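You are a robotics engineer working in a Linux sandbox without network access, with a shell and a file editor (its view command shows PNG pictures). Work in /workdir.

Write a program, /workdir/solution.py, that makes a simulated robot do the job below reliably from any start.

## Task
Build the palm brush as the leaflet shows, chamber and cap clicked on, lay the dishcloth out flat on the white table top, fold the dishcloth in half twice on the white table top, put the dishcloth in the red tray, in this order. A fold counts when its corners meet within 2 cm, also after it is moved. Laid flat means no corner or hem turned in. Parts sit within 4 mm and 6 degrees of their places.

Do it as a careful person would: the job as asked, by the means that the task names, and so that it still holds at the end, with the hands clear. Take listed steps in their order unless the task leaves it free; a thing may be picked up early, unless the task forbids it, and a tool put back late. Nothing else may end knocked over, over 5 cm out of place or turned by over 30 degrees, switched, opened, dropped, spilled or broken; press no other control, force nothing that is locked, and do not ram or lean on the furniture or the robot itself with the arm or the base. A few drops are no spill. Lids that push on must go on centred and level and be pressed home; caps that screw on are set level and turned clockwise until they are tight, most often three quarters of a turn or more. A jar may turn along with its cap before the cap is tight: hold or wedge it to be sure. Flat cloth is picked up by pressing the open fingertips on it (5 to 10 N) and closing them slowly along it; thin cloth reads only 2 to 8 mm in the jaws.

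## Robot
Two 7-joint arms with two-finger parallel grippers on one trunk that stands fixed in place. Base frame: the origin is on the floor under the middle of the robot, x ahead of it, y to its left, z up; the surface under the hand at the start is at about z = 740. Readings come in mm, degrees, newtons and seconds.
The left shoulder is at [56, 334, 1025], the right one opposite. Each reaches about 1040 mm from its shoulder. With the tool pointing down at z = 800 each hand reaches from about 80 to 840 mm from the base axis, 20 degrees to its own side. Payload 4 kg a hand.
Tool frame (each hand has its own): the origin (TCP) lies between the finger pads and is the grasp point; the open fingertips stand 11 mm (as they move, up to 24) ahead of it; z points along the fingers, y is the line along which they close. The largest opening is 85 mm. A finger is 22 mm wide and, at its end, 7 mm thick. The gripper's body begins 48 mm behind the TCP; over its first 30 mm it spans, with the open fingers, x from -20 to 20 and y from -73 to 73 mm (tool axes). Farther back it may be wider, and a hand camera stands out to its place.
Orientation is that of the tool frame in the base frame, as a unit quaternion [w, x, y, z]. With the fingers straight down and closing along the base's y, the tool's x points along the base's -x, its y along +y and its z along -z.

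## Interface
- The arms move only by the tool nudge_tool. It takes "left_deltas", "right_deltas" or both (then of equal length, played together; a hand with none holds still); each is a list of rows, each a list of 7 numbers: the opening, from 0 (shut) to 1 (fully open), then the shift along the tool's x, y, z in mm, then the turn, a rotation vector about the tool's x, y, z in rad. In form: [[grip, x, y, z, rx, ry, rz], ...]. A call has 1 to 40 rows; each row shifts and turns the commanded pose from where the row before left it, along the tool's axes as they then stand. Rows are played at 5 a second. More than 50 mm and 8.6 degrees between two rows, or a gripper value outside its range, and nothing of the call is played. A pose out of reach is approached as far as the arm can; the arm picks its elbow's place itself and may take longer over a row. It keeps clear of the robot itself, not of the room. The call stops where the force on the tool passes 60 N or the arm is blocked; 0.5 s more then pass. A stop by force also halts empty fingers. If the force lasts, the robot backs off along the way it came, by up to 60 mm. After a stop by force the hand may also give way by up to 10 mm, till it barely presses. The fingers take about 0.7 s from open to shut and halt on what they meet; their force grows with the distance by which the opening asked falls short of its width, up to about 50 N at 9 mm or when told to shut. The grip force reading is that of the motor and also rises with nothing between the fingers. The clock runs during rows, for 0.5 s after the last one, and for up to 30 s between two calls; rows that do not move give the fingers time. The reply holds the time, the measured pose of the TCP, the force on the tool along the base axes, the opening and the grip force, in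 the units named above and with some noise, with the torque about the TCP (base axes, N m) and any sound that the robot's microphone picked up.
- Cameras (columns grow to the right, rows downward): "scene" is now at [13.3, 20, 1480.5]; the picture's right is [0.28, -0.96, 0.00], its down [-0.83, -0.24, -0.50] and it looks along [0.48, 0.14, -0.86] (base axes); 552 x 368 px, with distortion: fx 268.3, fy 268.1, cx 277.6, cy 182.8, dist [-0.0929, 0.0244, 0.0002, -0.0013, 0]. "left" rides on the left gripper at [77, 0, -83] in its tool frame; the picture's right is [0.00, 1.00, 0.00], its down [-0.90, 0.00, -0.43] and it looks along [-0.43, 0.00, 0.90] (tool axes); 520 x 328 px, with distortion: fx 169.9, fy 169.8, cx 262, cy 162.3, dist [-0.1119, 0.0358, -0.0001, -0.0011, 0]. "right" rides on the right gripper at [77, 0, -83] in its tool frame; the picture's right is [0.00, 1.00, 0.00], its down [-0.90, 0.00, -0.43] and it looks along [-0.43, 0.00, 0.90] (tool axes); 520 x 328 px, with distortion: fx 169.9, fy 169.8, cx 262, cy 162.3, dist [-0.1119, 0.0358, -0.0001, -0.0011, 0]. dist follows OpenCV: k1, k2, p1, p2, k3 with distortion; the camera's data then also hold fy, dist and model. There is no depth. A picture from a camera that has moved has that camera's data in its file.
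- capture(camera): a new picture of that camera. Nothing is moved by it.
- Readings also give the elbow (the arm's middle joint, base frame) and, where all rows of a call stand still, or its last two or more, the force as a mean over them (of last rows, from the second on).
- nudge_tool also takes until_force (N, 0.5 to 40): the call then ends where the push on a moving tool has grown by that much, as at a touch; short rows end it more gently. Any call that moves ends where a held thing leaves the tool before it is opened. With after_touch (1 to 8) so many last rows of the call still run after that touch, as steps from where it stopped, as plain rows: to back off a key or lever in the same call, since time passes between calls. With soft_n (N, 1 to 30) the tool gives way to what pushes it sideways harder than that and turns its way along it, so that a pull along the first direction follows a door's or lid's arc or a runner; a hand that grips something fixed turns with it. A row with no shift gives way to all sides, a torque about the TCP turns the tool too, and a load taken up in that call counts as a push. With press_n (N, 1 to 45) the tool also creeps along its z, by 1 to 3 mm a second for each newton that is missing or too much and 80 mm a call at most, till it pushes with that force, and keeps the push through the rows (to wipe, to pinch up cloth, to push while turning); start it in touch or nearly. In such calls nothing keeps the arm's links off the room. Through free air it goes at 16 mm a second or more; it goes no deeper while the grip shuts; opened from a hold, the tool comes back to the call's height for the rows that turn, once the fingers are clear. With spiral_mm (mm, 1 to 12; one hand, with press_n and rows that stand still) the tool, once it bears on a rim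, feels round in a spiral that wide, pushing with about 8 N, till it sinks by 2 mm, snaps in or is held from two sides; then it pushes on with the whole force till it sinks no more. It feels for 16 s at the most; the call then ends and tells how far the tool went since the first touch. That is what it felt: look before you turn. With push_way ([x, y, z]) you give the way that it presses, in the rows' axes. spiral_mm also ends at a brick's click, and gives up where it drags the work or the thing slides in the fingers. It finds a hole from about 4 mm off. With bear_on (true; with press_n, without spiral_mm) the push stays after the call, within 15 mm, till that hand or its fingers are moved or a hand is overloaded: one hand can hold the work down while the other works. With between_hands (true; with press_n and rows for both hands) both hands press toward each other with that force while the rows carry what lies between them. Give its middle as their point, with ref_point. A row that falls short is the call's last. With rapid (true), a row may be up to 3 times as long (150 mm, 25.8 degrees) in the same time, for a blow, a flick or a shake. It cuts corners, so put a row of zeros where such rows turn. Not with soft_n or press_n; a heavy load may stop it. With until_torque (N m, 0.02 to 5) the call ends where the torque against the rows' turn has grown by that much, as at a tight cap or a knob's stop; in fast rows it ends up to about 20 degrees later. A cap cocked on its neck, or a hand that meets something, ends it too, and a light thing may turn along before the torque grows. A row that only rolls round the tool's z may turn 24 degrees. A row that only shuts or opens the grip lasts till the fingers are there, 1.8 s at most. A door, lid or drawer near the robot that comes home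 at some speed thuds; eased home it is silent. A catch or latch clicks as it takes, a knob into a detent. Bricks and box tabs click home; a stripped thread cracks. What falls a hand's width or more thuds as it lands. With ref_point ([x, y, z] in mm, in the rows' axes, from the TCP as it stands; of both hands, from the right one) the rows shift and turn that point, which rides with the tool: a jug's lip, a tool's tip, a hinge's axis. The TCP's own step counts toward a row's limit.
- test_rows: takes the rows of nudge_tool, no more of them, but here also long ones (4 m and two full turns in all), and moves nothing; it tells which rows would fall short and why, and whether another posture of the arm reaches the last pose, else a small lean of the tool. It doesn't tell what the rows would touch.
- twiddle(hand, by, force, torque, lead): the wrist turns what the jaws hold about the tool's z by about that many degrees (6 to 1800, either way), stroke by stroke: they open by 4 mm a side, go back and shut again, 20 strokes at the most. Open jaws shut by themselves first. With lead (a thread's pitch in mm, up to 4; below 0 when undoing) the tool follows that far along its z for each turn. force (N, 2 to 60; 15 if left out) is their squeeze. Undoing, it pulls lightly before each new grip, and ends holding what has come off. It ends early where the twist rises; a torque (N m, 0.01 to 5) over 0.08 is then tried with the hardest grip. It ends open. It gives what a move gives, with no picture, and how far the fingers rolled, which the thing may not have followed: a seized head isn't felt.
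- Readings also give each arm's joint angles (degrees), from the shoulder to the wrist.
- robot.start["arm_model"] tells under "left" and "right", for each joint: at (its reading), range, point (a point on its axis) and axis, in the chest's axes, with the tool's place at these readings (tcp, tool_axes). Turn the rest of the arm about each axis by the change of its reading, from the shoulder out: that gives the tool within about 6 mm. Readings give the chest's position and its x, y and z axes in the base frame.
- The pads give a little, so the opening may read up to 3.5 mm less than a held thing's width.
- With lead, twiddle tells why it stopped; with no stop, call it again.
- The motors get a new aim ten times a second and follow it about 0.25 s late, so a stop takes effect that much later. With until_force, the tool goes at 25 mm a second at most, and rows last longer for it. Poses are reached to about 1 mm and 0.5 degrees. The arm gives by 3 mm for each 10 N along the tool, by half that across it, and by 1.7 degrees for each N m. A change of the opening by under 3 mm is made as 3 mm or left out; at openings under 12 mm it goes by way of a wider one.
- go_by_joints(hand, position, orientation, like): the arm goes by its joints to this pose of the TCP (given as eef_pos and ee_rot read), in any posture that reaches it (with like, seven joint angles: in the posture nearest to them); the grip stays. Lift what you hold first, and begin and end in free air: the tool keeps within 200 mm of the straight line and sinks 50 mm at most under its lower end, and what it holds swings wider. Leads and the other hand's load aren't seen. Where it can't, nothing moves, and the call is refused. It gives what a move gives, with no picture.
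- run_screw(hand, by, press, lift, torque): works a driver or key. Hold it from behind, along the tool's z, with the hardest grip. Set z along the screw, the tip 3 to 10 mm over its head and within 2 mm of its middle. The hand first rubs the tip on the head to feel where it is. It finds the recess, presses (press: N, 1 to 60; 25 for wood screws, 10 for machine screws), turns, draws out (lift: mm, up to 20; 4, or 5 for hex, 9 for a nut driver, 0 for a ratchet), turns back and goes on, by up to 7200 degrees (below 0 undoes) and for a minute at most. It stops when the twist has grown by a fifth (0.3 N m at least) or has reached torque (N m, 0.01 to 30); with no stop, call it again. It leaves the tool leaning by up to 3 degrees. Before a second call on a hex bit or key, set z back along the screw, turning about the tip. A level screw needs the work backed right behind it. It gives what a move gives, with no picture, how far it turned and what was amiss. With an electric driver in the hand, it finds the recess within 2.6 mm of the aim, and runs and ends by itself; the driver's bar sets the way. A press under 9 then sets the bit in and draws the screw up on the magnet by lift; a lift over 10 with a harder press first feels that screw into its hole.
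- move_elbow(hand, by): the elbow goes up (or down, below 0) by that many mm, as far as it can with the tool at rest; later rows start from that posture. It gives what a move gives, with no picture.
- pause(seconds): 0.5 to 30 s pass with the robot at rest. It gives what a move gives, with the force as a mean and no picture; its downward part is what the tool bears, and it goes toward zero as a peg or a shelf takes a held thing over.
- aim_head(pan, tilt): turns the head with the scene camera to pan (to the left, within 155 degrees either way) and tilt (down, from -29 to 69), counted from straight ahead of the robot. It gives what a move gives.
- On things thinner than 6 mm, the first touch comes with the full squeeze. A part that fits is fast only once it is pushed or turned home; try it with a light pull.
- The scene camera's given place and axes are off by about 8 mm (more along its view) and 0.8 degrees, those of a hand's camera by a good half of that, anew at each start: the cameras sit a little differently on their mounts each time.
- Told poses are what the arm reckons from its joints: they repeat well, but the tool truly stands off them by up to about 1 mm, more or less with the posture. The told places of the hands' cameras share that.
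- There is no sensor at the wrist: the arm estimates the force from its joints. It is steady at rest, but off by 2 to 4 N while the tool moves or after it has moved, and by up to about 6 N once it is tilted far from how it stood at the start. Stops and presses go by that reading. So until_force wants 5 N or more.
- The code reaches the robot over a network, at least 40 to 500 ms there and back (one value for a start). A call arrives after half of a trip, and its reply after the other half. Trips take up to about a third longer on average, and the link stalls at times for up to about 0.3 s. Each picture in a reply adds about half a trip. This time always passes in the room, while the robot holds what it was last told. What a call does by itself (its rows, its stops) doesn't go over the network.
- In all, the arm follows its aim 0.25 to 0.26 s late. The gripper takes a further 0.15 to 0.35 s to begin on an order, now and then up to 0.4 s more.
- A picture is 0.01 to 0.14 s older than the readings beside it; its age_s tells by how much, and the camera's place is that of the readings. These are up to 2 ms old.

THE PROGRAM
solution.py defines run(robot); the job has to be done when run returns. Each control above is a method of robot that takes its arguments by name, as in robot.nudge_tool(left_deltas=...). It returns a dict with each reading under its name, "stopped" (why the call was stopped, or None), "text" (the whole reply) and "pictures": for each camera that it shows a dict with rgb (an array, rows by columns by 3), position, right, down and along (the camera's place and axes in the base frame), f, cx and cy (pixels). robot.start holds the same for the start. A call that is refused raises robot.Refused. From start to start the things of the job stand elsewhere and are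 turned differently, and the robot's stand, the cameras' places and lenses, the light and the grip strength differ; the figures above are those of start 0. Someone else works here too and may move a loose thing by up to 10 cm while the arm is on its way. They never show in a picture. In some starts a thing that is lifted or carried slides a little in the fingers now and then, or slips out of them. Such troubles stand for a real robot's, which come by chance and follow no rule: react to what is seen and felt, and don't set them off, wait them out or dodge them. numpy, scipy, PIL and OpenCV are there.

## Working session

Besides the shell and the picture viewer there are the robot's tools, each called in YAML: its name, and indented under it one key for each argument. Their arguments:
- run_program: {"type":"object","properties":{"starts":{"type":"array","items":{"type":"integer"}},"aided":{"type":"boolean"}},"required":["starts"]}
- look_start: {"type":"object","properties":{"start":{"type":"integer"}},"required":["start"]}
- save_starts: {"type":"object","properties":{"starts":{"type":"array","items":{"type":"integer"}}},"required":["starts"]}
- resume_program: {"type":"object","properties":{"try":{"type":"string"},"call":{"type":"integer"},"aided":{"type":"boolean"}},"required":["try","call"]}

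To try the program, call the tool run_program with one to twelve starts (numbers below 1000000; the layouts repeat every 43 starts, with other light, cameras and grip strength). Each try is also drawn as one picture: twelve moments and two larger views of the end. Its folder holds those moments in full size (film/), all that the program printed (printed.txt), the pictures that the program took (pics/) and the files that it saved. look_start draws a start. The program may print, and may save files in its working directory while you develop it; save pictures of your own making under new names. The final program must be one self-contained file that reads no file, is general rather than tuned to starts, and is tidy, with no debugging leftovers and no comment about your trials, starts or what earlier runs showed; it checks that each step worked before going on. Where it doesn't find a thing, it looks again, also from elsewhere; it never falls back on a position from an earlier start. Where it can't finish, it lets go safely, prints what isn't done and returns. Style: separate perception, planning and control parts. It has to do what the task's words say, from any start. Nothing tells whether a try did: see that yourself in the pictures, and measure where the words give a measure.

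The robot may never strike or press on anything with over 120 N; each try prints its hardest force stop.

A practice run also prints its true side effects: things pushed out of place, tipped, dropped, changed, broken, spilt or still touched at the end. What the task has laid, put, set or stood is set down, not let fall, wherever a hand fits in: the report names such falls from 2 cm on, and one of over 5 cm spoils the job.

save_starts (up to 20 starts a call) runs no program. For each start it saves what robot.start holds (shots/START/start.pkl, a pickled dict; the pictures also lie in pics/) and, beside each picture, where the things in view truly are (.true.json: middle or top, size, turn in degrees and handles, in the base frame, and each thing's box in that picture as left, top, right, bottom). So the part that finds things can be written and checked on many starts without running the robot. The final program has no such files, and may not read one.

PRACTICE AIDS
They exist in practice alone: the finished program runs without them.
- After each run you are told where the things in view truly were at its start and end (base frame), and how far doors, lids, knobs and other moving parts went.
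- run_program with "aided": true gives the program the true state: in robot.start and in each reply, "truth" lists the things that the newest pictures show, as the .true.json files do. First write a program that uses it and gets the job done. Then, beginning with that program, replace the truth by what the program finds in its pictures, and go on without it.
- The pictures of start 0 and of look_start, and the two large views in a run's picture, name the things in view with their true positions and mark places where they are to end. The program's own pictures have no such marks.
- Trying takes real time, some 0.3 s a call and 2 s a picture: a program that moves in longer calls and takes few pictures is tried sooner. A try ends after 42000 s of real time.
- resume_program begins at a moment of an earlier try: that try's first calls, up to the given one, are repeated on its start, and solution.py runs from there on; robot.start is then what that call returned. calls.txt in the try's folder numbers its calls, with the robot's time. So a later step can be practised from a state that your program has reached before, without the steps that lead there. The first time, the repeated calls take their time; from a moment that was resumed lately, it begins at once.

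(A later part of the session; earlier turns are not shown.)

View /workdir/v/a.png

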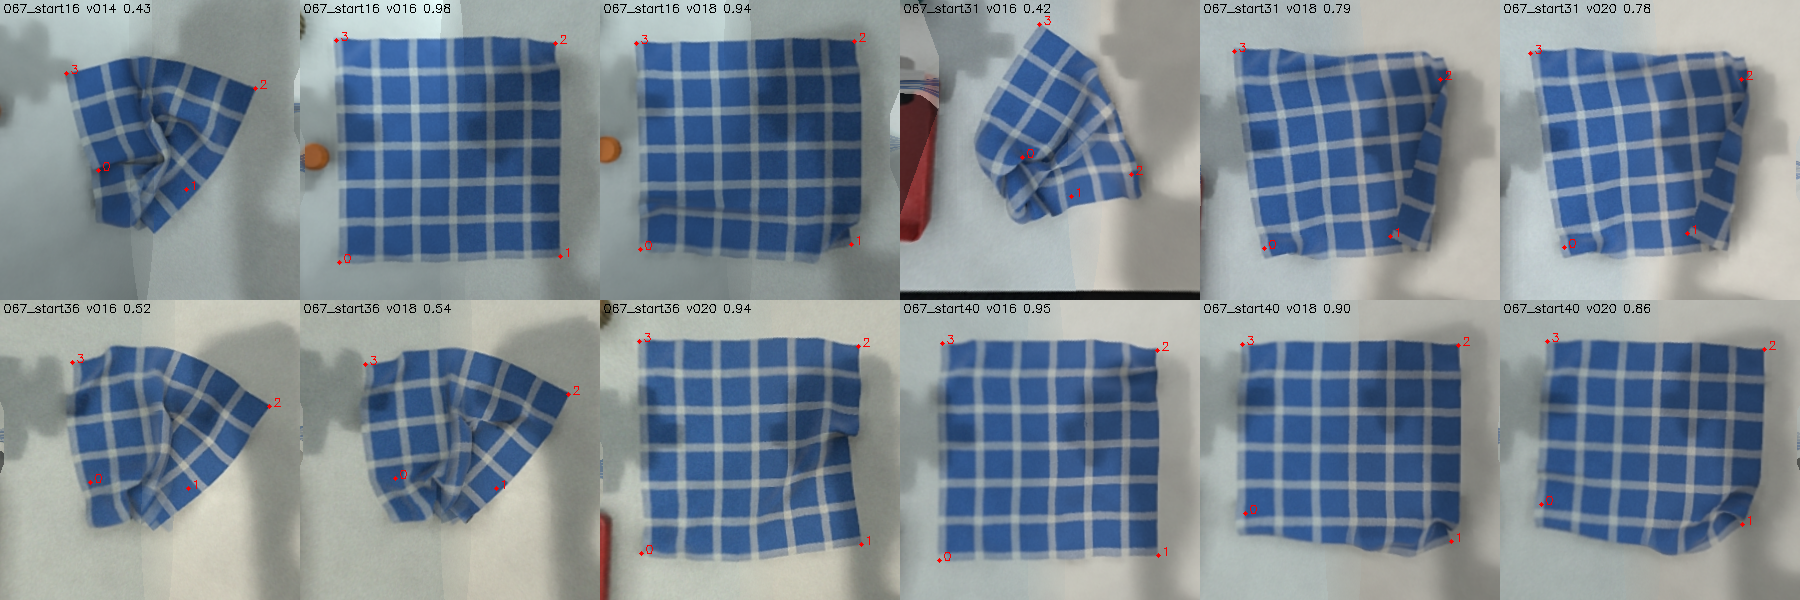

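```bash
cd /workdir && wc -l f/*.py d/*.py && cat f/54_clothplan.py
```

```text
   41 f/00_head.py
  122 f/10_geometry.py
  148 f/20_view.py
   67 f/25_tray.py
  109 f/27_parts.py
  140 f/30_cloth.py
   85 f/50_reach.py
   43 f/52_brushplan.py
  246 f/54_clothplan.py
  187 f/60_control.py
   97 f/62_fingers.py
   82 f/70_job.py
  124 f/72_brush.py
  148 f/74_cloth.py
   17 d/brush.py
   38 d/cloth.py
   36 d/common.py
   30 d/flat.py
   20 d/post.py
    4 d/probe.py
   26 d/survey.py
    3 d/t1.py
   15 d/t2.py
 1828 total
class Bench:
    """The free part of the white table and what stands around it."""

    def __init__(self, table, tray, brush):
        self.table, self.tray = table, tray
        rim = np.vstack([np.linspace(a, b, 30) for a, b in zip(tray.corners, np.roll(tray.corners, 1, axis=0))])
        beside = grid_of((420, table.right - 105), (800, table.right - 24), 20.0).reshape(-1, 2)
        self.columns = np.vstack([at_height(rim, TRAY_RIM_Z), at_height(beside, TABLE_Z + 70),
                                  columns_of(brush, DISH.diameter / 2, TABLE_Z + DISH.height),
                                  columns_of(brush, HEAD.diameter / 2, TABLE_Z + CAP.seat_height + CAP.height)])
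        self._nearest = cKDTree(self.columns[:, :2])

    @cached_property
    def middle(self):
        """The middle of the place where the cloth is spread."""
        return plan_lay(WIDE_HOLD, SPREADING, self).centre

    def room(self, points):
        """The least distance from any of these points to an edge of the free table."""
        x, y = points.T
        edges = np.minimum.reduce([x - self.table.front, y - self.table.right, LEAFLET_FOOT + 10 - x])
        return float(np.minimum(edges, self._nearest.query(points)[0]).min())

    def clearance(self, poses):
        """The least distance from the hands to their surroundings and to each other."""
        gaps = [Obstacles(self.columns, pose.tip[:2]).clearance(pose) for pose in poses.values()]
        if len(poses) == 2:
            (here, radii), (there, others) = map(hand_spheres, poses.values())
            gaps.append((np.linalg.norm(here[:, None] - there, axis=-1) - radii[:, None] - others).min())
        return float(min(gaps))


def pitched(hand, pose):
    """The pose, leant about its closing line as reach demands; the lowest ends of the fingertips stay put."""
    pitch = reaching(hand, pose, toward(pose.yaw)).lean - pose.lean
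    tip = pose.tip + at_height(-unit(pitch) * min(6.0, norm(pitch)), 0.2 * norm(pitch))
    return Pose.at_tip(tip, pose.yaw, pose.lean + pitch, pose.width)


@dataclass(frozen=True)
class Hold:
    """How the hands have the cloth between them; line is the heading from the right hand to the left."""

    turns: tuple  # each hand's yaw, less the line
    span: float
    middle: np.ndarray = None
    line: float = 90.0
    way: int = 1  # the cloth is laid down toward line + 90 * way
    splay: tuple = (0.0, 0.0)  # each wrist's lean away from the other hand

    @property
    def forward(self):
        return toward(self.line + 90 * self.way)

    def _ideal(self, z, lean, width):
        for hand, turn, splay in zip(HANDS, self.turns, self.splay):
            out = toward(self.line) * SIDE[hand]
            yield hand, Pose.at_tip(at_height(self.middle + out * self.span / 2, z), self.line + turn,
                                    out * splay + self.forward * lean, width)

    def poses(self, z, lean=0.0, width=0.0):
        """Both hands with their wrists leaning forward, more or less as reach demands."""
        return {hand: reaching(hand, pose, self.forward if lean else None) for hand, pose in self._ideal(z, lean, width)}

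    def pinches(self, z, lean, width):
        """Both hands about to take the cloth."""
        return {hand: pitched(hand, pose) for hand, pose in self._ideal(z, lean, width)}

    def between(self, left, right):
        return replace(self, span=norm(left - right), middle=(left + right) / 2, line=heading(left - right))


CORNER_FLAP, CORNER_BITE = 20.0, 48.0  # the cloth beyond the fingers and between them
WIDE_HOLD = Hold((0, -180), CLOTH_SIDE - 24)  # cameras toward each other
CLOSE_HOLD = Hold((180, -360), 110, splay=(4, 0))  # cameras outward


@dataclass(frozen=True)
class Stroke:
    """The way of the fingertips as they lay the cloth down and leave it.

    Its stops are (mm ahead of where they let go, height, forward lean).
    """

    down: tuple
    opening: float
    away: tuple
    covers: tuple  # the laid cloth's extent: behind, ahead and across
    home: tuple = ()  # where its middle lies best for the next step
    lines: tuple = ()


SPREADING = Stroke(((-305, 300, 0), (-290, 272, 0), (-225, 228, 0), (-25, 22, 0), (0, 7, 0)), 35,
                   ((0, 40, 0),), (262, 34, 296), (492, -220), (90,))
FIRST_FOLD = Stroke(((-185, 155, 0), (-150, 132, 5), (-25, 32, 18), (0, 9, 25)), 26,
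                    ((20, 22, 25), (20, 70, 10)), (128, 20, 296), (430, -220), (5,))
SECOND_FOLD = Stroke(((-175, 140, 40), (-140, 113, 45), (-25, 34, 48), (0, 15, 48)), 20,
                     ((30, 35, 45), (30, 60, 30)), (128, 23, 155), (560, -230), (88, 75, 62))
INTO_TRAY = Stroke(((-160, 250, 0), (-155, 165, 0), (-135, 122, 0), (-25, 34, 8), (0, 11, 12)), 28,
                   ((12, 30, 12), (16, 60, 5)), (128, 23, 155))


@dataclass(frozen=True)
class Lay:
    """A stroke placed on the table; the hold is that at which the hands let go."""

    hold: Hold
    stroke: Stroke
    floor: float = TABLE_Z

    @staticmethod
    def around(centre, line, hold, stroke, floor=TABLE_Z):
        """The lay that leaves the cloth's middle at centre."""
        hold = replace(hold, line=line)
        return Lay(replace(hold, middle=centre + hold.forward * (stroke.covers[0] - stroke.covers[1]) / 2), stroke, floor)

    @property
    def centre(self):
        return self.hold.middle - self.hold.forward * (self.stroke.covers[0] - self.stroke.covers[1]) / 2

    def _hold_at(self, ahead):
        return replace(self.hold, middle=self.hold.middle + self.hold.forward * ahead)

    def stops(self, stops, width=0.0):
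        return [self._hold_at(ahead).poses(self.floor + height, lean, width) for ahead, height, lean in stops]

    def way_from(self, hold):
        """The stops that lead from above where the cloth was taken to the start of the stroke."""
        ahead, height, lean = self.stroke.down[0]
        start = self._hold_at(ahead)
        return [replace(start, middle=hold.middle + (start.middle - hold.middle) * share,
                        line=hold.line + (start.line - hold.line) * share).poses(self.floor + height, lean * share)
                for share in (0, 0.25, 0.5, 0.75, 1)]

    def footprint(self):
        behind, ahead, across = self.stroke.covers
        shares = grid_of((-0.5, -0.5), (0.51, 0.51), 0.1).reshape(-1, 2)
        return self.centre + shares * [behind + ahead, across] @ [self.hold.forward, toward(self.hold.line)]

    def ease(self, bench):
        """The hands' least clearance on the way, less a charge for leaning otherwise than planned."""
        stroke = self.stroke
        try:
            stops = self.stops([stroke.down[0]]) + self.stops([stroke.down[-1], stroke.away[0]], stroke.opening)
        except Trouble:
            return -100.0
        strain = max(abs(norm(pose.lean) - stroke.down[-1][2]) for pose in stops[1].values())
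        return min(12.0, *(bench.clearance(stop) for stop in stops)) - 0.3 * strain * (stroke is not SPREADING)


def plan_lay(hold, stroke, bench):
    """The best place on the table for a stroke."""
    lays = [Lay.around(np.array(stroke.home) + shift, line, hold, stroke) for line in stroke.lines
            for shift in grid_of((-45, -210), (76, 1), 15.0).reshape(-1, 2)]
    ranked = sorted(((1.5 * min(bench.room(lay.footprint()), 32) - 0.08 * norm(lay.centre - stroke.home)
                      - 0.3 * abs(lay.centre[0] - stroke.home[0]) * (stroke is SPREADING)
                      - 0.1 * abs(lay.hold.line - stroke.lines[0]), lay) for lay in lays), key=lambda pair: -pair[0])
    best = -math.inf, None
    for merit, lay in ranked:
        if merit + 2 * 12 > best[0]:
            best = max(best, (merit + 2 * lay.ease(bench), lay), key=lambda pair: pair[0])
    return best[1]


def plan_into_tray(hold, tray):
    line = 90 + wrap(tray.yaw - 90, 90)
    return Lay.around(tray.centre - toward(line + 90) * 5, line, hold, INTO_TRAY, TRAY_FLOOR_Z)


def hold_across(frame, hold, insets):
    """The hold at the middles of the frame's left and right sides, this far inside them."""
    left, right = frame.middles[[1, 3]]
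    way = unit(left - right)
    return hold.between(left - way * insets[0], right + way * insets[1])


def hold_at_spine(frame):
    """The hold astride the last fold of the folded cloth, which is the frame's near side."""
    way = unit(frame.corners[2] - frame.corners[3])
    return replace(CLOSE_HOLD, middle=frame.middles[2] - left_of(way) * 18, line=heading(way))


def corner_pinches(hand, corner):
    """The poses that close along a corner's diagonal, with both fingers on the cloth."""
    out, poses = corner.outward, []
    middle = corner.place - out * (CORNER_FLAP + CORNER_BITE / 2)
    for yaw in (heading(out) + 90, heading(out) - 90):
        pose = Pose.at_tip(at_height(middle, TABLE_Z + 8), unwound(hand, middle, yaw), width=CORNER_BITE)
        if 8 < wrist_turn(hand, middle, pose.yaw) < 335:
            try:
                poses.append(pitched(hand, pose))
            except Trouble:
                continue
    return poses


def corner_pairs(cloth):
    """Pairs of corners (left, right) to hang the cloth from, best first, each with its merit and way to lay."""
    pairs = []
    for left, right in itertools.permutations(cloth.extremes(), 2):
        across = left.place - right.place
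        skew, span = abs(wrap(heading(across) - 90)), norm(across)
        if skew < 65 and 120 < span < CLOTH_SIDE + 25:
            way = -1 if left_of(across) @ (cloth.centre - right.place) > 0 else 1
            beyond = ((cloth.outline - right.place) @ left_of(unit(across)) * way).max()
            merit = left.quality + right.quality + span / 400 - beyond / 150 - skew / 200 - 0.1 * way
            pairs.append((merit, way, (left, right)))
    return sorted(pairs, key=lambda pair: -pair[0])


def plan_hanging(corners, way, centre, bench):
    """The pinches at two corners and the hold that hangs the cloth from them; None if there is no room."""
    plans = []
    diagonals = [90 + 90 * way - 45 * way * SIDE[hand] for hand in HANDS]
    for pair in itertools.product(*map(corner_pinches, HANDS, corners)):
        yaws = [pose.yaw + wrap(diagonal - heading(corner.outward))
                for pose, corner, diagonal in zip(pair, corners, diagonals)]
        left, right = (pose.tip[:2] for pose in pair)
        hold = Hold(tuple(yaw - 90 for yaw in yaws), min(norm(left - right), 230), (left + right) / 2, way=way)
        pinches = dict(zip(HANDS, pair))
        turns = [wrist_turn(hand, [x, centre[1] + SIDE[hand] * 120], yaw) for x in (335, 650) for hand, yaw in zip(HANDS, yaws)]
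        gap = min(bench.clearance(pinches), bench.clearance(replace(hold, middle=centre).poses(1000)))
        if gap > 6 and all(5 < turn < 338 for turn in turns) and max(norm(pose.lean) for pose in pair) < 32:
            winding = sum(abs(abs(yaw) - 90) for yaw in yaws)
            plans.append((min(gap, 20) - 0.02 * winding, pinches, hold))
    return max(plans, key=lambda plan: plan[0])[1:] if plans else None


def plan_spreading(cloth, bench):
    """The pinches and the hold for the best pair of corners that the hands can take, or None."""
    for _, way, corners in corner_pairs(cloth)[:8]:
        plan = plan_hanging(corners, way, bench.middle, bench)
        if plan:
            return plan
    return None


def plan_slide(cloth, bench):
    """Where to slide a heap: toward the robot, so that its far corners trail out of it."""
    x = np.clip(cloth.centre[0] - 140, max(bench.table.front + 110, 400), 470)
    return np.array([x, min(max(cloth.centre[1], bench.table.right + 190), bench.middle[1])])


def survey_poses(centre, z):
    """Both hands above the cloth, each camera taking in one half of it."""
    return {hand: camera_above(hand, centre + [0, SIDE[hand] * 68], z, SIDE[hand] * 90, 0.0) for hand in HANDS}
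```

```bash
cd /workdir && cat f/62_fingers.py f/74_cloth.py
```

```text
class ClothHands:
    """What the fingers can do with cloth."""

    def __init__(self, arms):
        self.arms = arms

    def gather(self, poses, force, until):
        """Press the open fingertips on the cloth and draw them together along it."""
        arms, width = self.arms, max(pose.width for pose in poses.values())
        arms.move(poses, step=12.0, within=25.0)
        arms.press(poses, force, [width] * 4 + [*np.arange(width - 7, until + 3.2, -7), until])

    def shut(self, hands):
        """Shut the fingers, anew where they stalled with little force."""
        arms = self.arms
        arms.set_width(hands, 0)
        for _ in range(2):
            weak = [hand for hand in hands if arms.squeeze(hand) < 25]
            if weak:
                arms.move({hand: arms.pose(hand).opened(arms.width(hand) + 3.2) for hand in weak})
                arms.set_width(weak, 0)

    def pinch(self, poses, force):
        self.gather(poses, force, 5.0)
        self.shut(list(poses))

    def clamp(self, poses):
        """Close on a standing fold without pressing on the table."""
        arms, width = self.arms, max(pose.width for pose in poses.values())
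        arms.move(poses, step=15.0)
        widths = [*np.arange(width - 8, 10, -8), 0, 0, 0, 0]
        arms.move(*[{hand: pose.spread(width) for hand, pose in poses.items()} for width in widths])

    def holding(self, thickness=0.7):
        return [hand for hand in HANDS if self.arms.asked_width[hand] == 0 and self.arms.width(hand) >= thickness]

    def check(self, thickness=0.7):
        if len(self.holding(thickness)) < 2:
            raise Trouble("a hand holds too little of the cloth")

    def tension(self, line):
        return float((self.arms.force("right") - self.arms.force("left"))[:2] @ toward(line)) / 2

    def stretch(self, lay):
        """Part the hands until the cloth between them is taut; return the lay with that span."""
        slack = self.tension(lay.hold.line)
        while lay.hold.span < WIDE_HOLD.span:
            span = min(lay.hold.span + (8 if lay.hold.span > 225 else 14), WIDE_HOLD.span)
            wider = replace(lay, hold=replace(lay.hold, span=span))
            self.arms.move(*wider.stops(lay.stroke.down[:1]), within=20.0)
            report(f"   span {wider.hold.span:.0f} tension {self.tension(lay.hold.line) - slack:.1f}")
            if self.tension(lay.hold.line) - slack > 3.5:
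                self.arms.move(*lay.stops(lay.stroke.down[:1]))
                break
            lay = wider
        return lay

    def carry(self, hold, lay, thickness=0.7):
        """Lift the cloth and bring it to the start of the lay."""
        way = lay.way_from(hold)
        self.arms.move(way[0], step=20.0)
        self.check(thickness)
        self.arms.move(*way[1:], step=25.0)
        self.check(thickness)

    def lay_down(self, lay):
        self.arms.move(*lay.stops(lay.stroke.down[1:]), step=15.0)

    def leave(self, lay):
        self.arms.set_width(HANDS, lay.stroke.opening)
        self.arms.move(*lay.stops(lay.stroke.away, lay.stroke.opening), step=12.0)

    def unpinch(self, outward):
        """Undo a pinch on the table: the inner fingers stay, the outer ones draw the corners flat."""
        widths = [0, 0, 0, *np.linspace(8, CORNER_BITE + CORNER_FLAP - 2, 10)]
        self.arms.press(outward, 7, widths, {hand: way * widths[-1] / 2 for hand, way in outward.items()})
        self.arms.rise(outward, 40)

    def slide(self, hand, pose, shift):
        """Press on the cloth and slide all of it along the table."""
        arms = self.arms
        arms.fly({hand: pose.tip_at(TABLE_Z + 75)})
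        arms.move({hand: pose}, step=12.0, within=40.0)
        arms.press([hand], 5, [pose.width] * (3 + math.ceil(norm(shift) / 12)), {hand: shift})
        arms.move({hand: reaching(hand, arms.pose(hand).tip_at(TABLE_Z + 90))}, step=15.0)

    def trail_out(self, hand, middle):
        """Let the cloth hang from one hand and draw it out on the table, slantwise across this place."""
        arms, way = self.arms, toward(40)
        yaw = heading(middle - SHOULDER[hand][:2]) + SIDE[hand] * np.clip(
            wrist_turn(hand, arms.pose(hand).tcp, arms.pose(hand).yaw), 60, 290)
        stops = [reaching(hand, arms.pose(hand).tip_at(TABLE_Z + 400))]
        stops += [reaching(hand, Pose.at_tip(at_height(middle + way * ahead, TABLE_Z + height), yaw))
                  for ahead, height in ((-170, 400), (-130, 320), (140, 12))]
        arms.move(*[{hand: stop} for stop in stops], step=25.0)
        arms.set_width([hand], 35)
        arms.rise([hand], 50)
class ClothFolder:
    """Spreads the dishcloth, folds it twice and lays it in the tray."""

    def __init__(self, arms, lookout, brush):
        self.arms, self.lookout, self.hands = arms, lookout, ClothHands(arms)
        table = lookout.search(find_table, "table")
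        self.bench = Bench(table, lookout.search(find_tray, "tray"), brush)
        self.expected = None  # where the cloth should be
        self.line = 90.0  # the heading of its frame
        self.folds = 0
        self.in_tray = False
        self.heaped = True

    def work(self):
        """Look at the cloth and do the step that it calls for, until it lies folded in the tray."""
        for _ in range(30):
            try:
                cloth = self.survey()
                step = self.next_step(cloth)
                if step is None:
                    return
                step(cloth)
            except Trouble as trouble:
                report(f"dishcloth: {trouble}")
                self.let_go()
        raise Trouble("could not fold the dishcloth")

    def next_step(self, cloth):
        frame = cloth.frame(self.line)
        if frame.fits((283, 308), (283, 308), 14.5) and cloth.area > 0.96 * CLOTH_SIDE ** 2:
            return self.fold_once
        if self.folds == 1 and frame.fits((135, 165), (280, 315), 25):
            return self.fold_again
        if self.folds == 2 and frame.fits((130, 175), (130, 175), 30):
            return None if self.in_tray else self.put_in_tray
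        if self.folds:
            return self.shake_out
        return self.slide if self.heaped else self.spread

    # Looking

    def locate(self):
        return self.lookout.search(lambda view: find_cloth([view], self.bench.table, 3.0), "dishcloth")

    def survey(self):
        """Look at the cloth with both hands' cameras."""
        centre = self.locate().centre if self.expected is None else self.expected
        self.expected = None
        for z in (872, 900, 950):
            self.arms.fly(survey_poses(centre, z), over=872)
            cloth = find_cloth([self.arms.look(hand) for hand in HANDS], self.bench.table)
            if cloth and cloth.whole:
                self.expected = cloth.centre
                return cloth
            centre = (cloth or self.locate()).centre
        raise Trouble("the cloth is not wholly in view")

    def approach(self, poses, cloth):
        """Bring the open fingers down to the cloth and make sure that it still lies as it was seen."""
        self.arms.fly({hand: pose.raised(45) for hand, pose in poses.items()}, over=865)
        self.arms.move({hand: pose.raised(12) for hand, pose in poses.items()}, step=12.0)
        now = find_cloth([self.arms.look(hand) for hand in HANDS], self.bench.table)
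        report(f"   moved {now and now.distance_from(cloth)}")

    # Spreading

    def slide(self, cloth):
        goal = plan_slide(cloth, self.bench)
        self.arms.fly({"left": parked("left")})
        pose = Pose.at_tip(at_height(cloth.centre, TABLE_Z + 14), -90, width=40.0)
        self.hands.slide("right", reaching("right", pose), goal - cloth.centre)
        self.expected, self.heaped = goal + [40, 0], False

    def spread(self, cloth):
        """Take the cloth up by two corners, let it hang and lay it out."""
        arms, hands = self.arms, self.hands
        plan = plan_spreading(cloth, self.bench)
        if plan is None:
            return self.shake_out(cloth)
        pinches, hold = plan
        lay = plan_lay(hold, SPREADING, self.bench)
        arms.fly({hand: pose.raised(50) for hand, pose in pinches.items()}, over=865)
        hands.pinch(pinches, 9)
        hands.check()
        arms.move({hand: reaching(hand, pose.spread(0).raised(110)) for hand, pose in pinches.items()}, step=20.0)
        hands.carry(replace(hold, middle=(hold.middle + lay.centre) / 2), lay)
        lay = hands.stretch(lay)
        hands.lay_down(lay)
        self.release(lay)
        self.expected, self.line = lay.centre, lay.hold.line

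    def release(self, lay):
        self.hands.unpinch({hand: unit(lay.hold.forward + toward(lay.hold.line) * SIDE[hand]) for hand in HANDS})

    def shake_out(self, cloth):
        raise Trouble("shake")

    # Folding

    def lay(self, hold, lay, folds, thickness):
        """Lift the cloth, which then hangs with so many folds, and lay it down."""
        self.hands.check(thickness)
        self.folds = folds
        self.hands.carry(hold, lay, thickness)
        self.hands.lay_down(lay)
        self.hands.leave(lay)
        self.expected, self.line = lay.centre, 90 + wrap(lay.hold.line - 90, 90)

    def fold_once(self, cloth):
        """Take the flat cloth by the middles of two opposite hems, so that it hangs doubled."""
        hold = hold_across(cloth.frame(90), WIDE_HOLD, (12, 12))
        pinches = hold.pinches(TABLE_Z + 8, 0, 40.0)
        self.approach(pinches, cloth)
        self.hands.pinch(pinches, 8)
        self.lay(hold, plan_lay(hold, FIRST_FOLD, self.bench), 1, 0.7)

    def fold_again(self, cloth):
        """Take the doubled cloth by the middles of its fold and of its open hems."""
        arms, hands = self.arms, self.hands
        hold = hold_across(cloth.frame(self.line), CLOSE_HOLD, (12, 16))
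        spine, hems = hold.pinches(TABLE_Z + 8, 0, 40.0).values()
        self.approach({"left": spine, "right": hems.spread(80)}, cloth)
        hands.pinch({"left": spine}, 10)
        arms.rise(["left"], 20)
        hands.gather({"right": hems.spread(80)}, 8, 30.0)
        hands.clamp({"right": hems.spread(30).raised(2)})
        self.lay(hold, plan_lay(hold, SECOND_FOLD, self.bench), 2, 2.55)

    def put_in_tray(self, cloth):
        """Take the folded cloth by its last fold and lay it in the tray as it lay on the table."""
        hold = hold_at_spine(cloth.frame(self.line))
        pinches = hold.pinches(TABLE_Z + 9, 10, 44.0)
        self.approach(pinches, cloth)
        self.hands.clamp(pinches)
        self.lay(hold, plan_into_tray(hold, self.bench.tray), 2, 2.55)
        self.in_tray = True

    def let_go(self):
        """Lay down what the hands still hold, and open them."""
        arms = self.arms
        high = [hand for hand in self.hands.holding() if arms.pose(hand).tip[2] > TABLE_Z + 60][-1:]
        free = [hand for hand in HANDS if hand not in high]
        arms.set_width(free, 35)
        arms.rise(free, 40)
        for hand in high:
            arms.fly({other: parked(other) for other in free})
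            self.hands.trail_out(hand, self.bench.middle)
            self.expected, self.folds = self.bench.middle, 0
```

```bash
cd /workdir && cat f/00_head.py f/10_geometry.py f/30_cloth.py
```

```text
"""Build the palm brush, lay the dishcloth flat, fold it twice and put it in the tray.

The file has five parts: geometry, perception (pictures to measurements), planning
(measurements to poses), control (poses to robot calls) and the job that joins them.
Lengths are in mm, angles in degrees, forces in N; places are in the base frame.
"""
import itertools
import math
from dataclasses import dataclass, field, replace
from functools import cached_property

import cv2
import numpy as np
from scipy.ndimage import gaussian_filter1d
from scipy.optimize import least_squares
from scipy.spatial import cKDTree
from scipy.spatial.transform import Rotation

HANDS = ("left", "right")
SIDE = {"left": 1, "right": -1}
SHOULDER = {"left": np.array([60.0, 330.0, 1025.0]), "right": np.array([60.0, -330.0, 1025.0])}
WRIST_TO_TCP = 309.5
WRIST_RANGE = (255.0, 722.0)  # usable distances from shoulder to wrist
CAMERA_ON_TOOL = np.array([77.0, 0.0, -83.0])
FULL_OPEN = 85.0
CRUISE_Z = 890.0  # fingertips at this height pass over everything on the table
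TABLE_Z = 740.0
WORK_AREA = ((260.0, -520.0), (840.0, 520.0))

TRAY_SIZE = (210.0, 200.0)
TRAY_RIM_Z = TABLE_Z + 28
TRAY_FLOOR_Z = TABLE_Z + 4
CLOTH_SIDE = 296.0
STRIPE_PITCH = CLOTH_SIDE / 6
STRIPE_WIDTH = 10.0
LEAFLET_FOOT = 700.0  # leaflets may stand anywhere beyond this x
LEAFLET_SLOPE = 0.5  # how far a leaflet leans back for each mm of its height


class Trouble(Exception):
    """A step did not go as planned."""
# ======================================================================================
# Geometry
# ======================================================================================

POINTING_DOWN = np.diag([-1.0, 1.0, -1.0])


def norm(vector):
    return float(np.linalg.norm(vector))


def unit(vector):
    return np.asarray(vector, float) / max(norm(vector), 1e-9)


def heading(vector):
    return math.degrees(math.atan2(vector[1], vector[0]))


def toward(degrees):
    return np.array([math.cos(math.radians(degrees)), math.sin(math.radians(degrees))])


def left_of(vector):
    return np.array([-vector[1], vector[0]])


def wrap(degrees, period=360.0):
    return (degrees + period / 2) % period - period / 2


def at_height(xy, z):
    """Points of the plane, one or many, raised to height z."""
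    xy = np.asarray(xy, float)[..., :2]
    return np.concatenate([xy, np.broadcast_to(z, xy.shape[:-1])[..., None]], axis=-1)


def grid_of(low, high, cell):
    """Evenly spaced points of a rectangle, x along the rows."""
    return np.stack(np.meshgrid(np.arange(low[0], high[0], cell), np.arange(low[1], high[1], cell),
                                indexing="ij"), axis=-1).astype(float)


def turning(rotation_vector):
    return cv2.Rodrigues(np.radians(np.asarray(rotation_vector, float)))[0]


def finger_reach(width):
    """How far the fingertips stand ahead of the TCP at this opening."""
    return math.sqrt(57.15 ** 2 - (width / 2 - 5.8) ** 2) - 33.05


@dataclass(frozen=True)
class Pose:
    """A hand's place and opening.

    The hand is turned by yaw about the vertical (not wrapped, since the wrist cannot spin
    freely; at 0 its camera is on the robot's side), then its wrist leans along the
    horizontal vector lean, whose length is the angle.
    """

    tcp: np.ndarray
    yaw: float
    lean: np.ndarray = field(default_factory=lambda: np.zeros(2))
    width: float = 0.0

    @cached_property
    def axes(self):
        return turning([*left_of(self.lean), 0]) @ turning([0, 0, self.yaw]) @ POINTING_DOWN

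    @property
    def tip(self):
        return self.tcp + self.axes[:, 2] * finger_reach(self.width)

    @property
    def wrist(self):
        return self.tcp - self.axes[:, 2] * WRIST_TO_TCP

    @staticmethod
    def at_tip(tip, yaw, lean=(0, 0), width=0.0):
        """The pose whose fingertips are centred on tip."""
        pose = Pose(np.asarray(tip, float), yaw, np.asarray(lean, float), width)
        return pose.shifted(-pose.axes[:, 2] * finger_reach(width))

    def shifted(self, shift):
        return replace(self, tcp=self.tcp + shift)

    def raised(self, rise):
        return self.shifted([0, 0, rise])

    def tip_at(self, z):
        return self.raised(z - self.tip[2])

    def opened(self, width):
        """The same place for the TCP, at another opening."""
        return replace(self, width=width)

    def spread(self, width):
        """The same place for the fingertips, at another opening."""
        return Pose.at_tip(self.tip, self.yaw, self.lean, width)

    def blend(self, other, share):
        def mix(a, b):
            return a + (b - a) * share
        return Pose(mix(self.tcp, other.tcp), mix(self.yaw, other.yaw),
                    mix(self.lean, other.lean), mix(self.width, other.width))


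def wrist_turn(hand, place, yaw):
    """How far this yaw winds the wrist from its stop: from 0 to about 345 degrees."""
    return SIDE[hand] * (yaw - heading(np.asarray(place)[:2] - SHOULDER[hand][:2]))


def unwound(hand, place, yaw):
    """The value of this yaw that the hand's wrist can take at this place."""
    turn = wrist_turn(hand, place, yaw)
    return yaw + SIDE[hand] * ((turn + 10) % 360 - 10 - turn)


def tool_axes(reading, hand):
    w, x, y, z = reading[hand + "_ee_rot"]
    return Rotation.from_quat([x, y, z, w]).as_matrix()
@dataclass(frozen=True)
class Table:
    """The two edges of the white table top that lie near the work."""

    front: float
    right: float


def find_table(view):
    top = TopView(view, TABLE_Z, (120, -780), (640, 0), 3.0)
    white = top.shape(cv2.MORPH_OPEN, (np.hypot(top.red, top.blue) < 0.17) & (top.light > -0.75), 15)
    for patch in top.patches(white & top.seen)[:1]:
        x, y = np.moveaxis(np.where(patch[..., None], top.places, np.inf), -1, 0)
        fronts, rights = x.min(axis=0)[patch.any(axis=0)], y.min(axis=1)[patch.any(axis=1)]
        return Table(float(np.percentile(fronts, 25)), float(np.percentile(rights, 35)))
    return None


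@dataclass(frozen=True)
class Corner:
    """A point of the cloth's outline that sticks out."""

    place: np.ndarray
    outward: np.ndarray
    cut: float = math.inf  # how far short of its place the outline stays
    quality: float = 0.0  # 1 for one of the cloth's own corners lying open, 0 for a round fold


@dataclass(frozen=True)
class Frame:
    """The corners of a flat or folded cloth, anticlockwise, and how far short of each the outline stays."""

    corners: np.ndarray
    cuts: np.ndarray

    @property
    def sides(self):
        return np.linalg.norm(np.roll(self.corners, -1, axis=0) - self.corners, axis=1)

    @property
    def middles(self):
        return (np.roll(self.corners, -1, axis=0) + self.corners) / 2

    def fits(self, first, second, cut):
        """Whether its sides have lengths within these ranges, in turn, and no corner lacks more than cut."""
        low, high = np.transpose([first, second] * 2)
        return bool(((low < self.sides) & (self.sides < high) & (self.cuts < cut)).all())


class Cloth:
    """The cloth's outline on the table, and its pattern."""

    def __init__(self, outline, whole, blue_at):
        self.outline = outline  # anticlockwise, a point each millimetre
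        self.whole = whole  # whether all of it was in view
        self.blue_at = blue_at
        moments = cv2.moments(outline.astype(np.float32))
        self.area = moments["m00"]
        self.centre = np.array([moments["m10"], moments["m01"]]) / self.area

    def _edge(self, index, first, last):
        """The middle and direction of a stretch of the outline, and how far it strays from straight."""
        points = self.outline[np.arange(index + first, index + last) % len(self.outline)]
        middle = points.mean(axis=0)
        way = np.linalg.svd(points - middle, full_matrices=False)[2][0]
        return middle, way * np.sign(way @ (points[-1] - points[0])), np.abs((points - middle) @ left_of(way)).max()

    def _pattern_match(self, place, first, second):
        """How well the stripes between these two edges agree with those at a corner of the cloth."""
        spots = grid_of((3, 3), (66, 66), 2.0)
        blue = self.blue_at(place + spots @ [first, second]).ravel()
        patterns = [((spots + shift) % STRIPE_PITCH > STRIPE_WIDTH).all(axis=-1).ravel()
                    for shift in itertools.product((-2, 2, STRIPE_WIDTH - 2, STRIPE_WIDTH + 2), repeat=2)]
        return float(np.corrcoef([blue + 1e-6 * spots[..., 0].ravel(), *patterns])[0, 1:].max())

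    def corner_toward(self, direction):
        """The point that lies farthest this way; of a corner, the point where its edges meet."""
        index = int((self.outline @ toward(direction)).argmax())
        for _ in range(3):
            (before, coming, stray), (after, going, other) = self._edge(index, -48, -10), self._edge(index, 11, 49)
            turn = wrap(heading(going) - heading(coming))
            outward = -left_of(toward(heading(coming) + turn / 2))
            if not 50 < turn < 150:
                return Corner(self.outline[index], outward)
            place = before + coming * np.linalg.solve(np.array([coming, going]).T, after - before)[0]
            index = int(np.linalg.norm(self.outline - place, axis=1).argmin())
        point = self.outline[index]
        cut = norm(place - point) * np.sign((place - point) @ outward)
        quality = (ramp(turn, 50, 75) * ramp(cut, 20, 10) * ramp(max(stray, other), 9, 3)
                   * (0.5 + 0.5 * ramp(self._pattern_match(place, -coming, going), 0.3, 0.75)))
        return Corner(place if cut < 11 else point, outward, cut, float(quality))

    def frame(self, line):
        """The four-sided frame that fits the outline, its first side running about along line."""
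        centre, _, angle = cv2.minAreaRect(self.outline.astype(np.float32))
        angle = line + wrap(angle - line, 90)
        axes = np.array([toward(angle), toward(angle + 90)])
        local = (self.outline - centre) @ axes.T
        half, corners = np.abs(local).max(axis=0), []
        for signs in ((-1, -1), (1, -1), (1, 1), (-1, 1)):
            inside = half - local * signs
            edges = []
            for along, across, length, breadth in ((*inside.T, *half), (*inside.T[::-1], *half[::-1])):
                near = (along > 0.2 * length) & (along < 1.1 * length) & (across < 0.7 * breadth)
                edges.append(np.polyfit(along[near], across[near], 1) if near.sum() > 8 else (0.0, 0.0))
            (slope, offset), (other_slope, other_offset) = edges
            meeting = np.linalg.lstsq([[-slope, 1], [1, -other_slope]], [offset, other_offset], rcond=None)[0]
            corners.append(centre + (half - meeting) * signs @ axes)
        return Frame(np.array(corners), cKDTree(self.outline).query(corners)[0])

    def extremes(self):
        """All corners and bulges, at least 30 mm apart."""
        found = []
        for corner in sorted(map(self.corner_toward, range(0, 360, 12)), key=lambda corner: -corner.quality):
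            if all(norm(corner.place - other.place) > 30 for other in found):
                found.append(corner)
        return found

    def distance_from(self, other):
        """How far this outline typically lies from another, where it was in view."""
        return float(np.percentile(cKDTree(other.outline).query(self.outline)[0], 40))


def find_cloth(views, table, cell=1.5):
    """The cloth in these pictures, or None. It is deep blue with pale stripes, also along two hems."""
    tops = [TopView(view, TABLE_Z + 1, (table.front - 20, table.right - 20), (880, 360), cell) for view in views]
    top, seen = tops[0], np.any([top.seen for top in tops], axis=0)
    blue = np.min([np.where(top.seen, np.minimum(top.blue - top.red, 3.5 * top.blue), 9) for top in tops], axis=0) * seen
    for patch in top.patches(top.shape(cv2.MORPH_CLOSE, blue > 0.45, 20))[:1]:
        if patch.sum() * cell ** 2 < 3000:
            break
        near = top.shape(cv2.MORPH_DILATE, patch, 26)
        around = (top.shape(cv2.MORPH_DILATE, patch, 60) & ~near & seen & (np.abs(blue) < 0.13)).astype(np.float32)
        bare = cv2.GaussianBlur(blue * around, (0, 0), 20 / cell) / (cv2.GaussianBlur(around, (0, 0), 20 / cell) + 1e-4)
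        pale = top.shape(cv2.MORPH_OPEN, near & (cv2.GaussianBlur(blue, (0, 0), 0.8) - bare > 0.1), 4)
        hems = top.shape(cv2.MORPH_OPEN, top.shape(cv2.MORPH_CLOSE, pale, 30) & ~patch, 6)
        patch = top.shape(cv2.MORPH_CLOSE, patch | hems, 22)
        return Cloth(top.outline(patch), not (top.shape(cv2.MORPH_DILATE, patch, 8) & ~seen).any(),
                     lambda places: top.read(blue, places))
    return None
```

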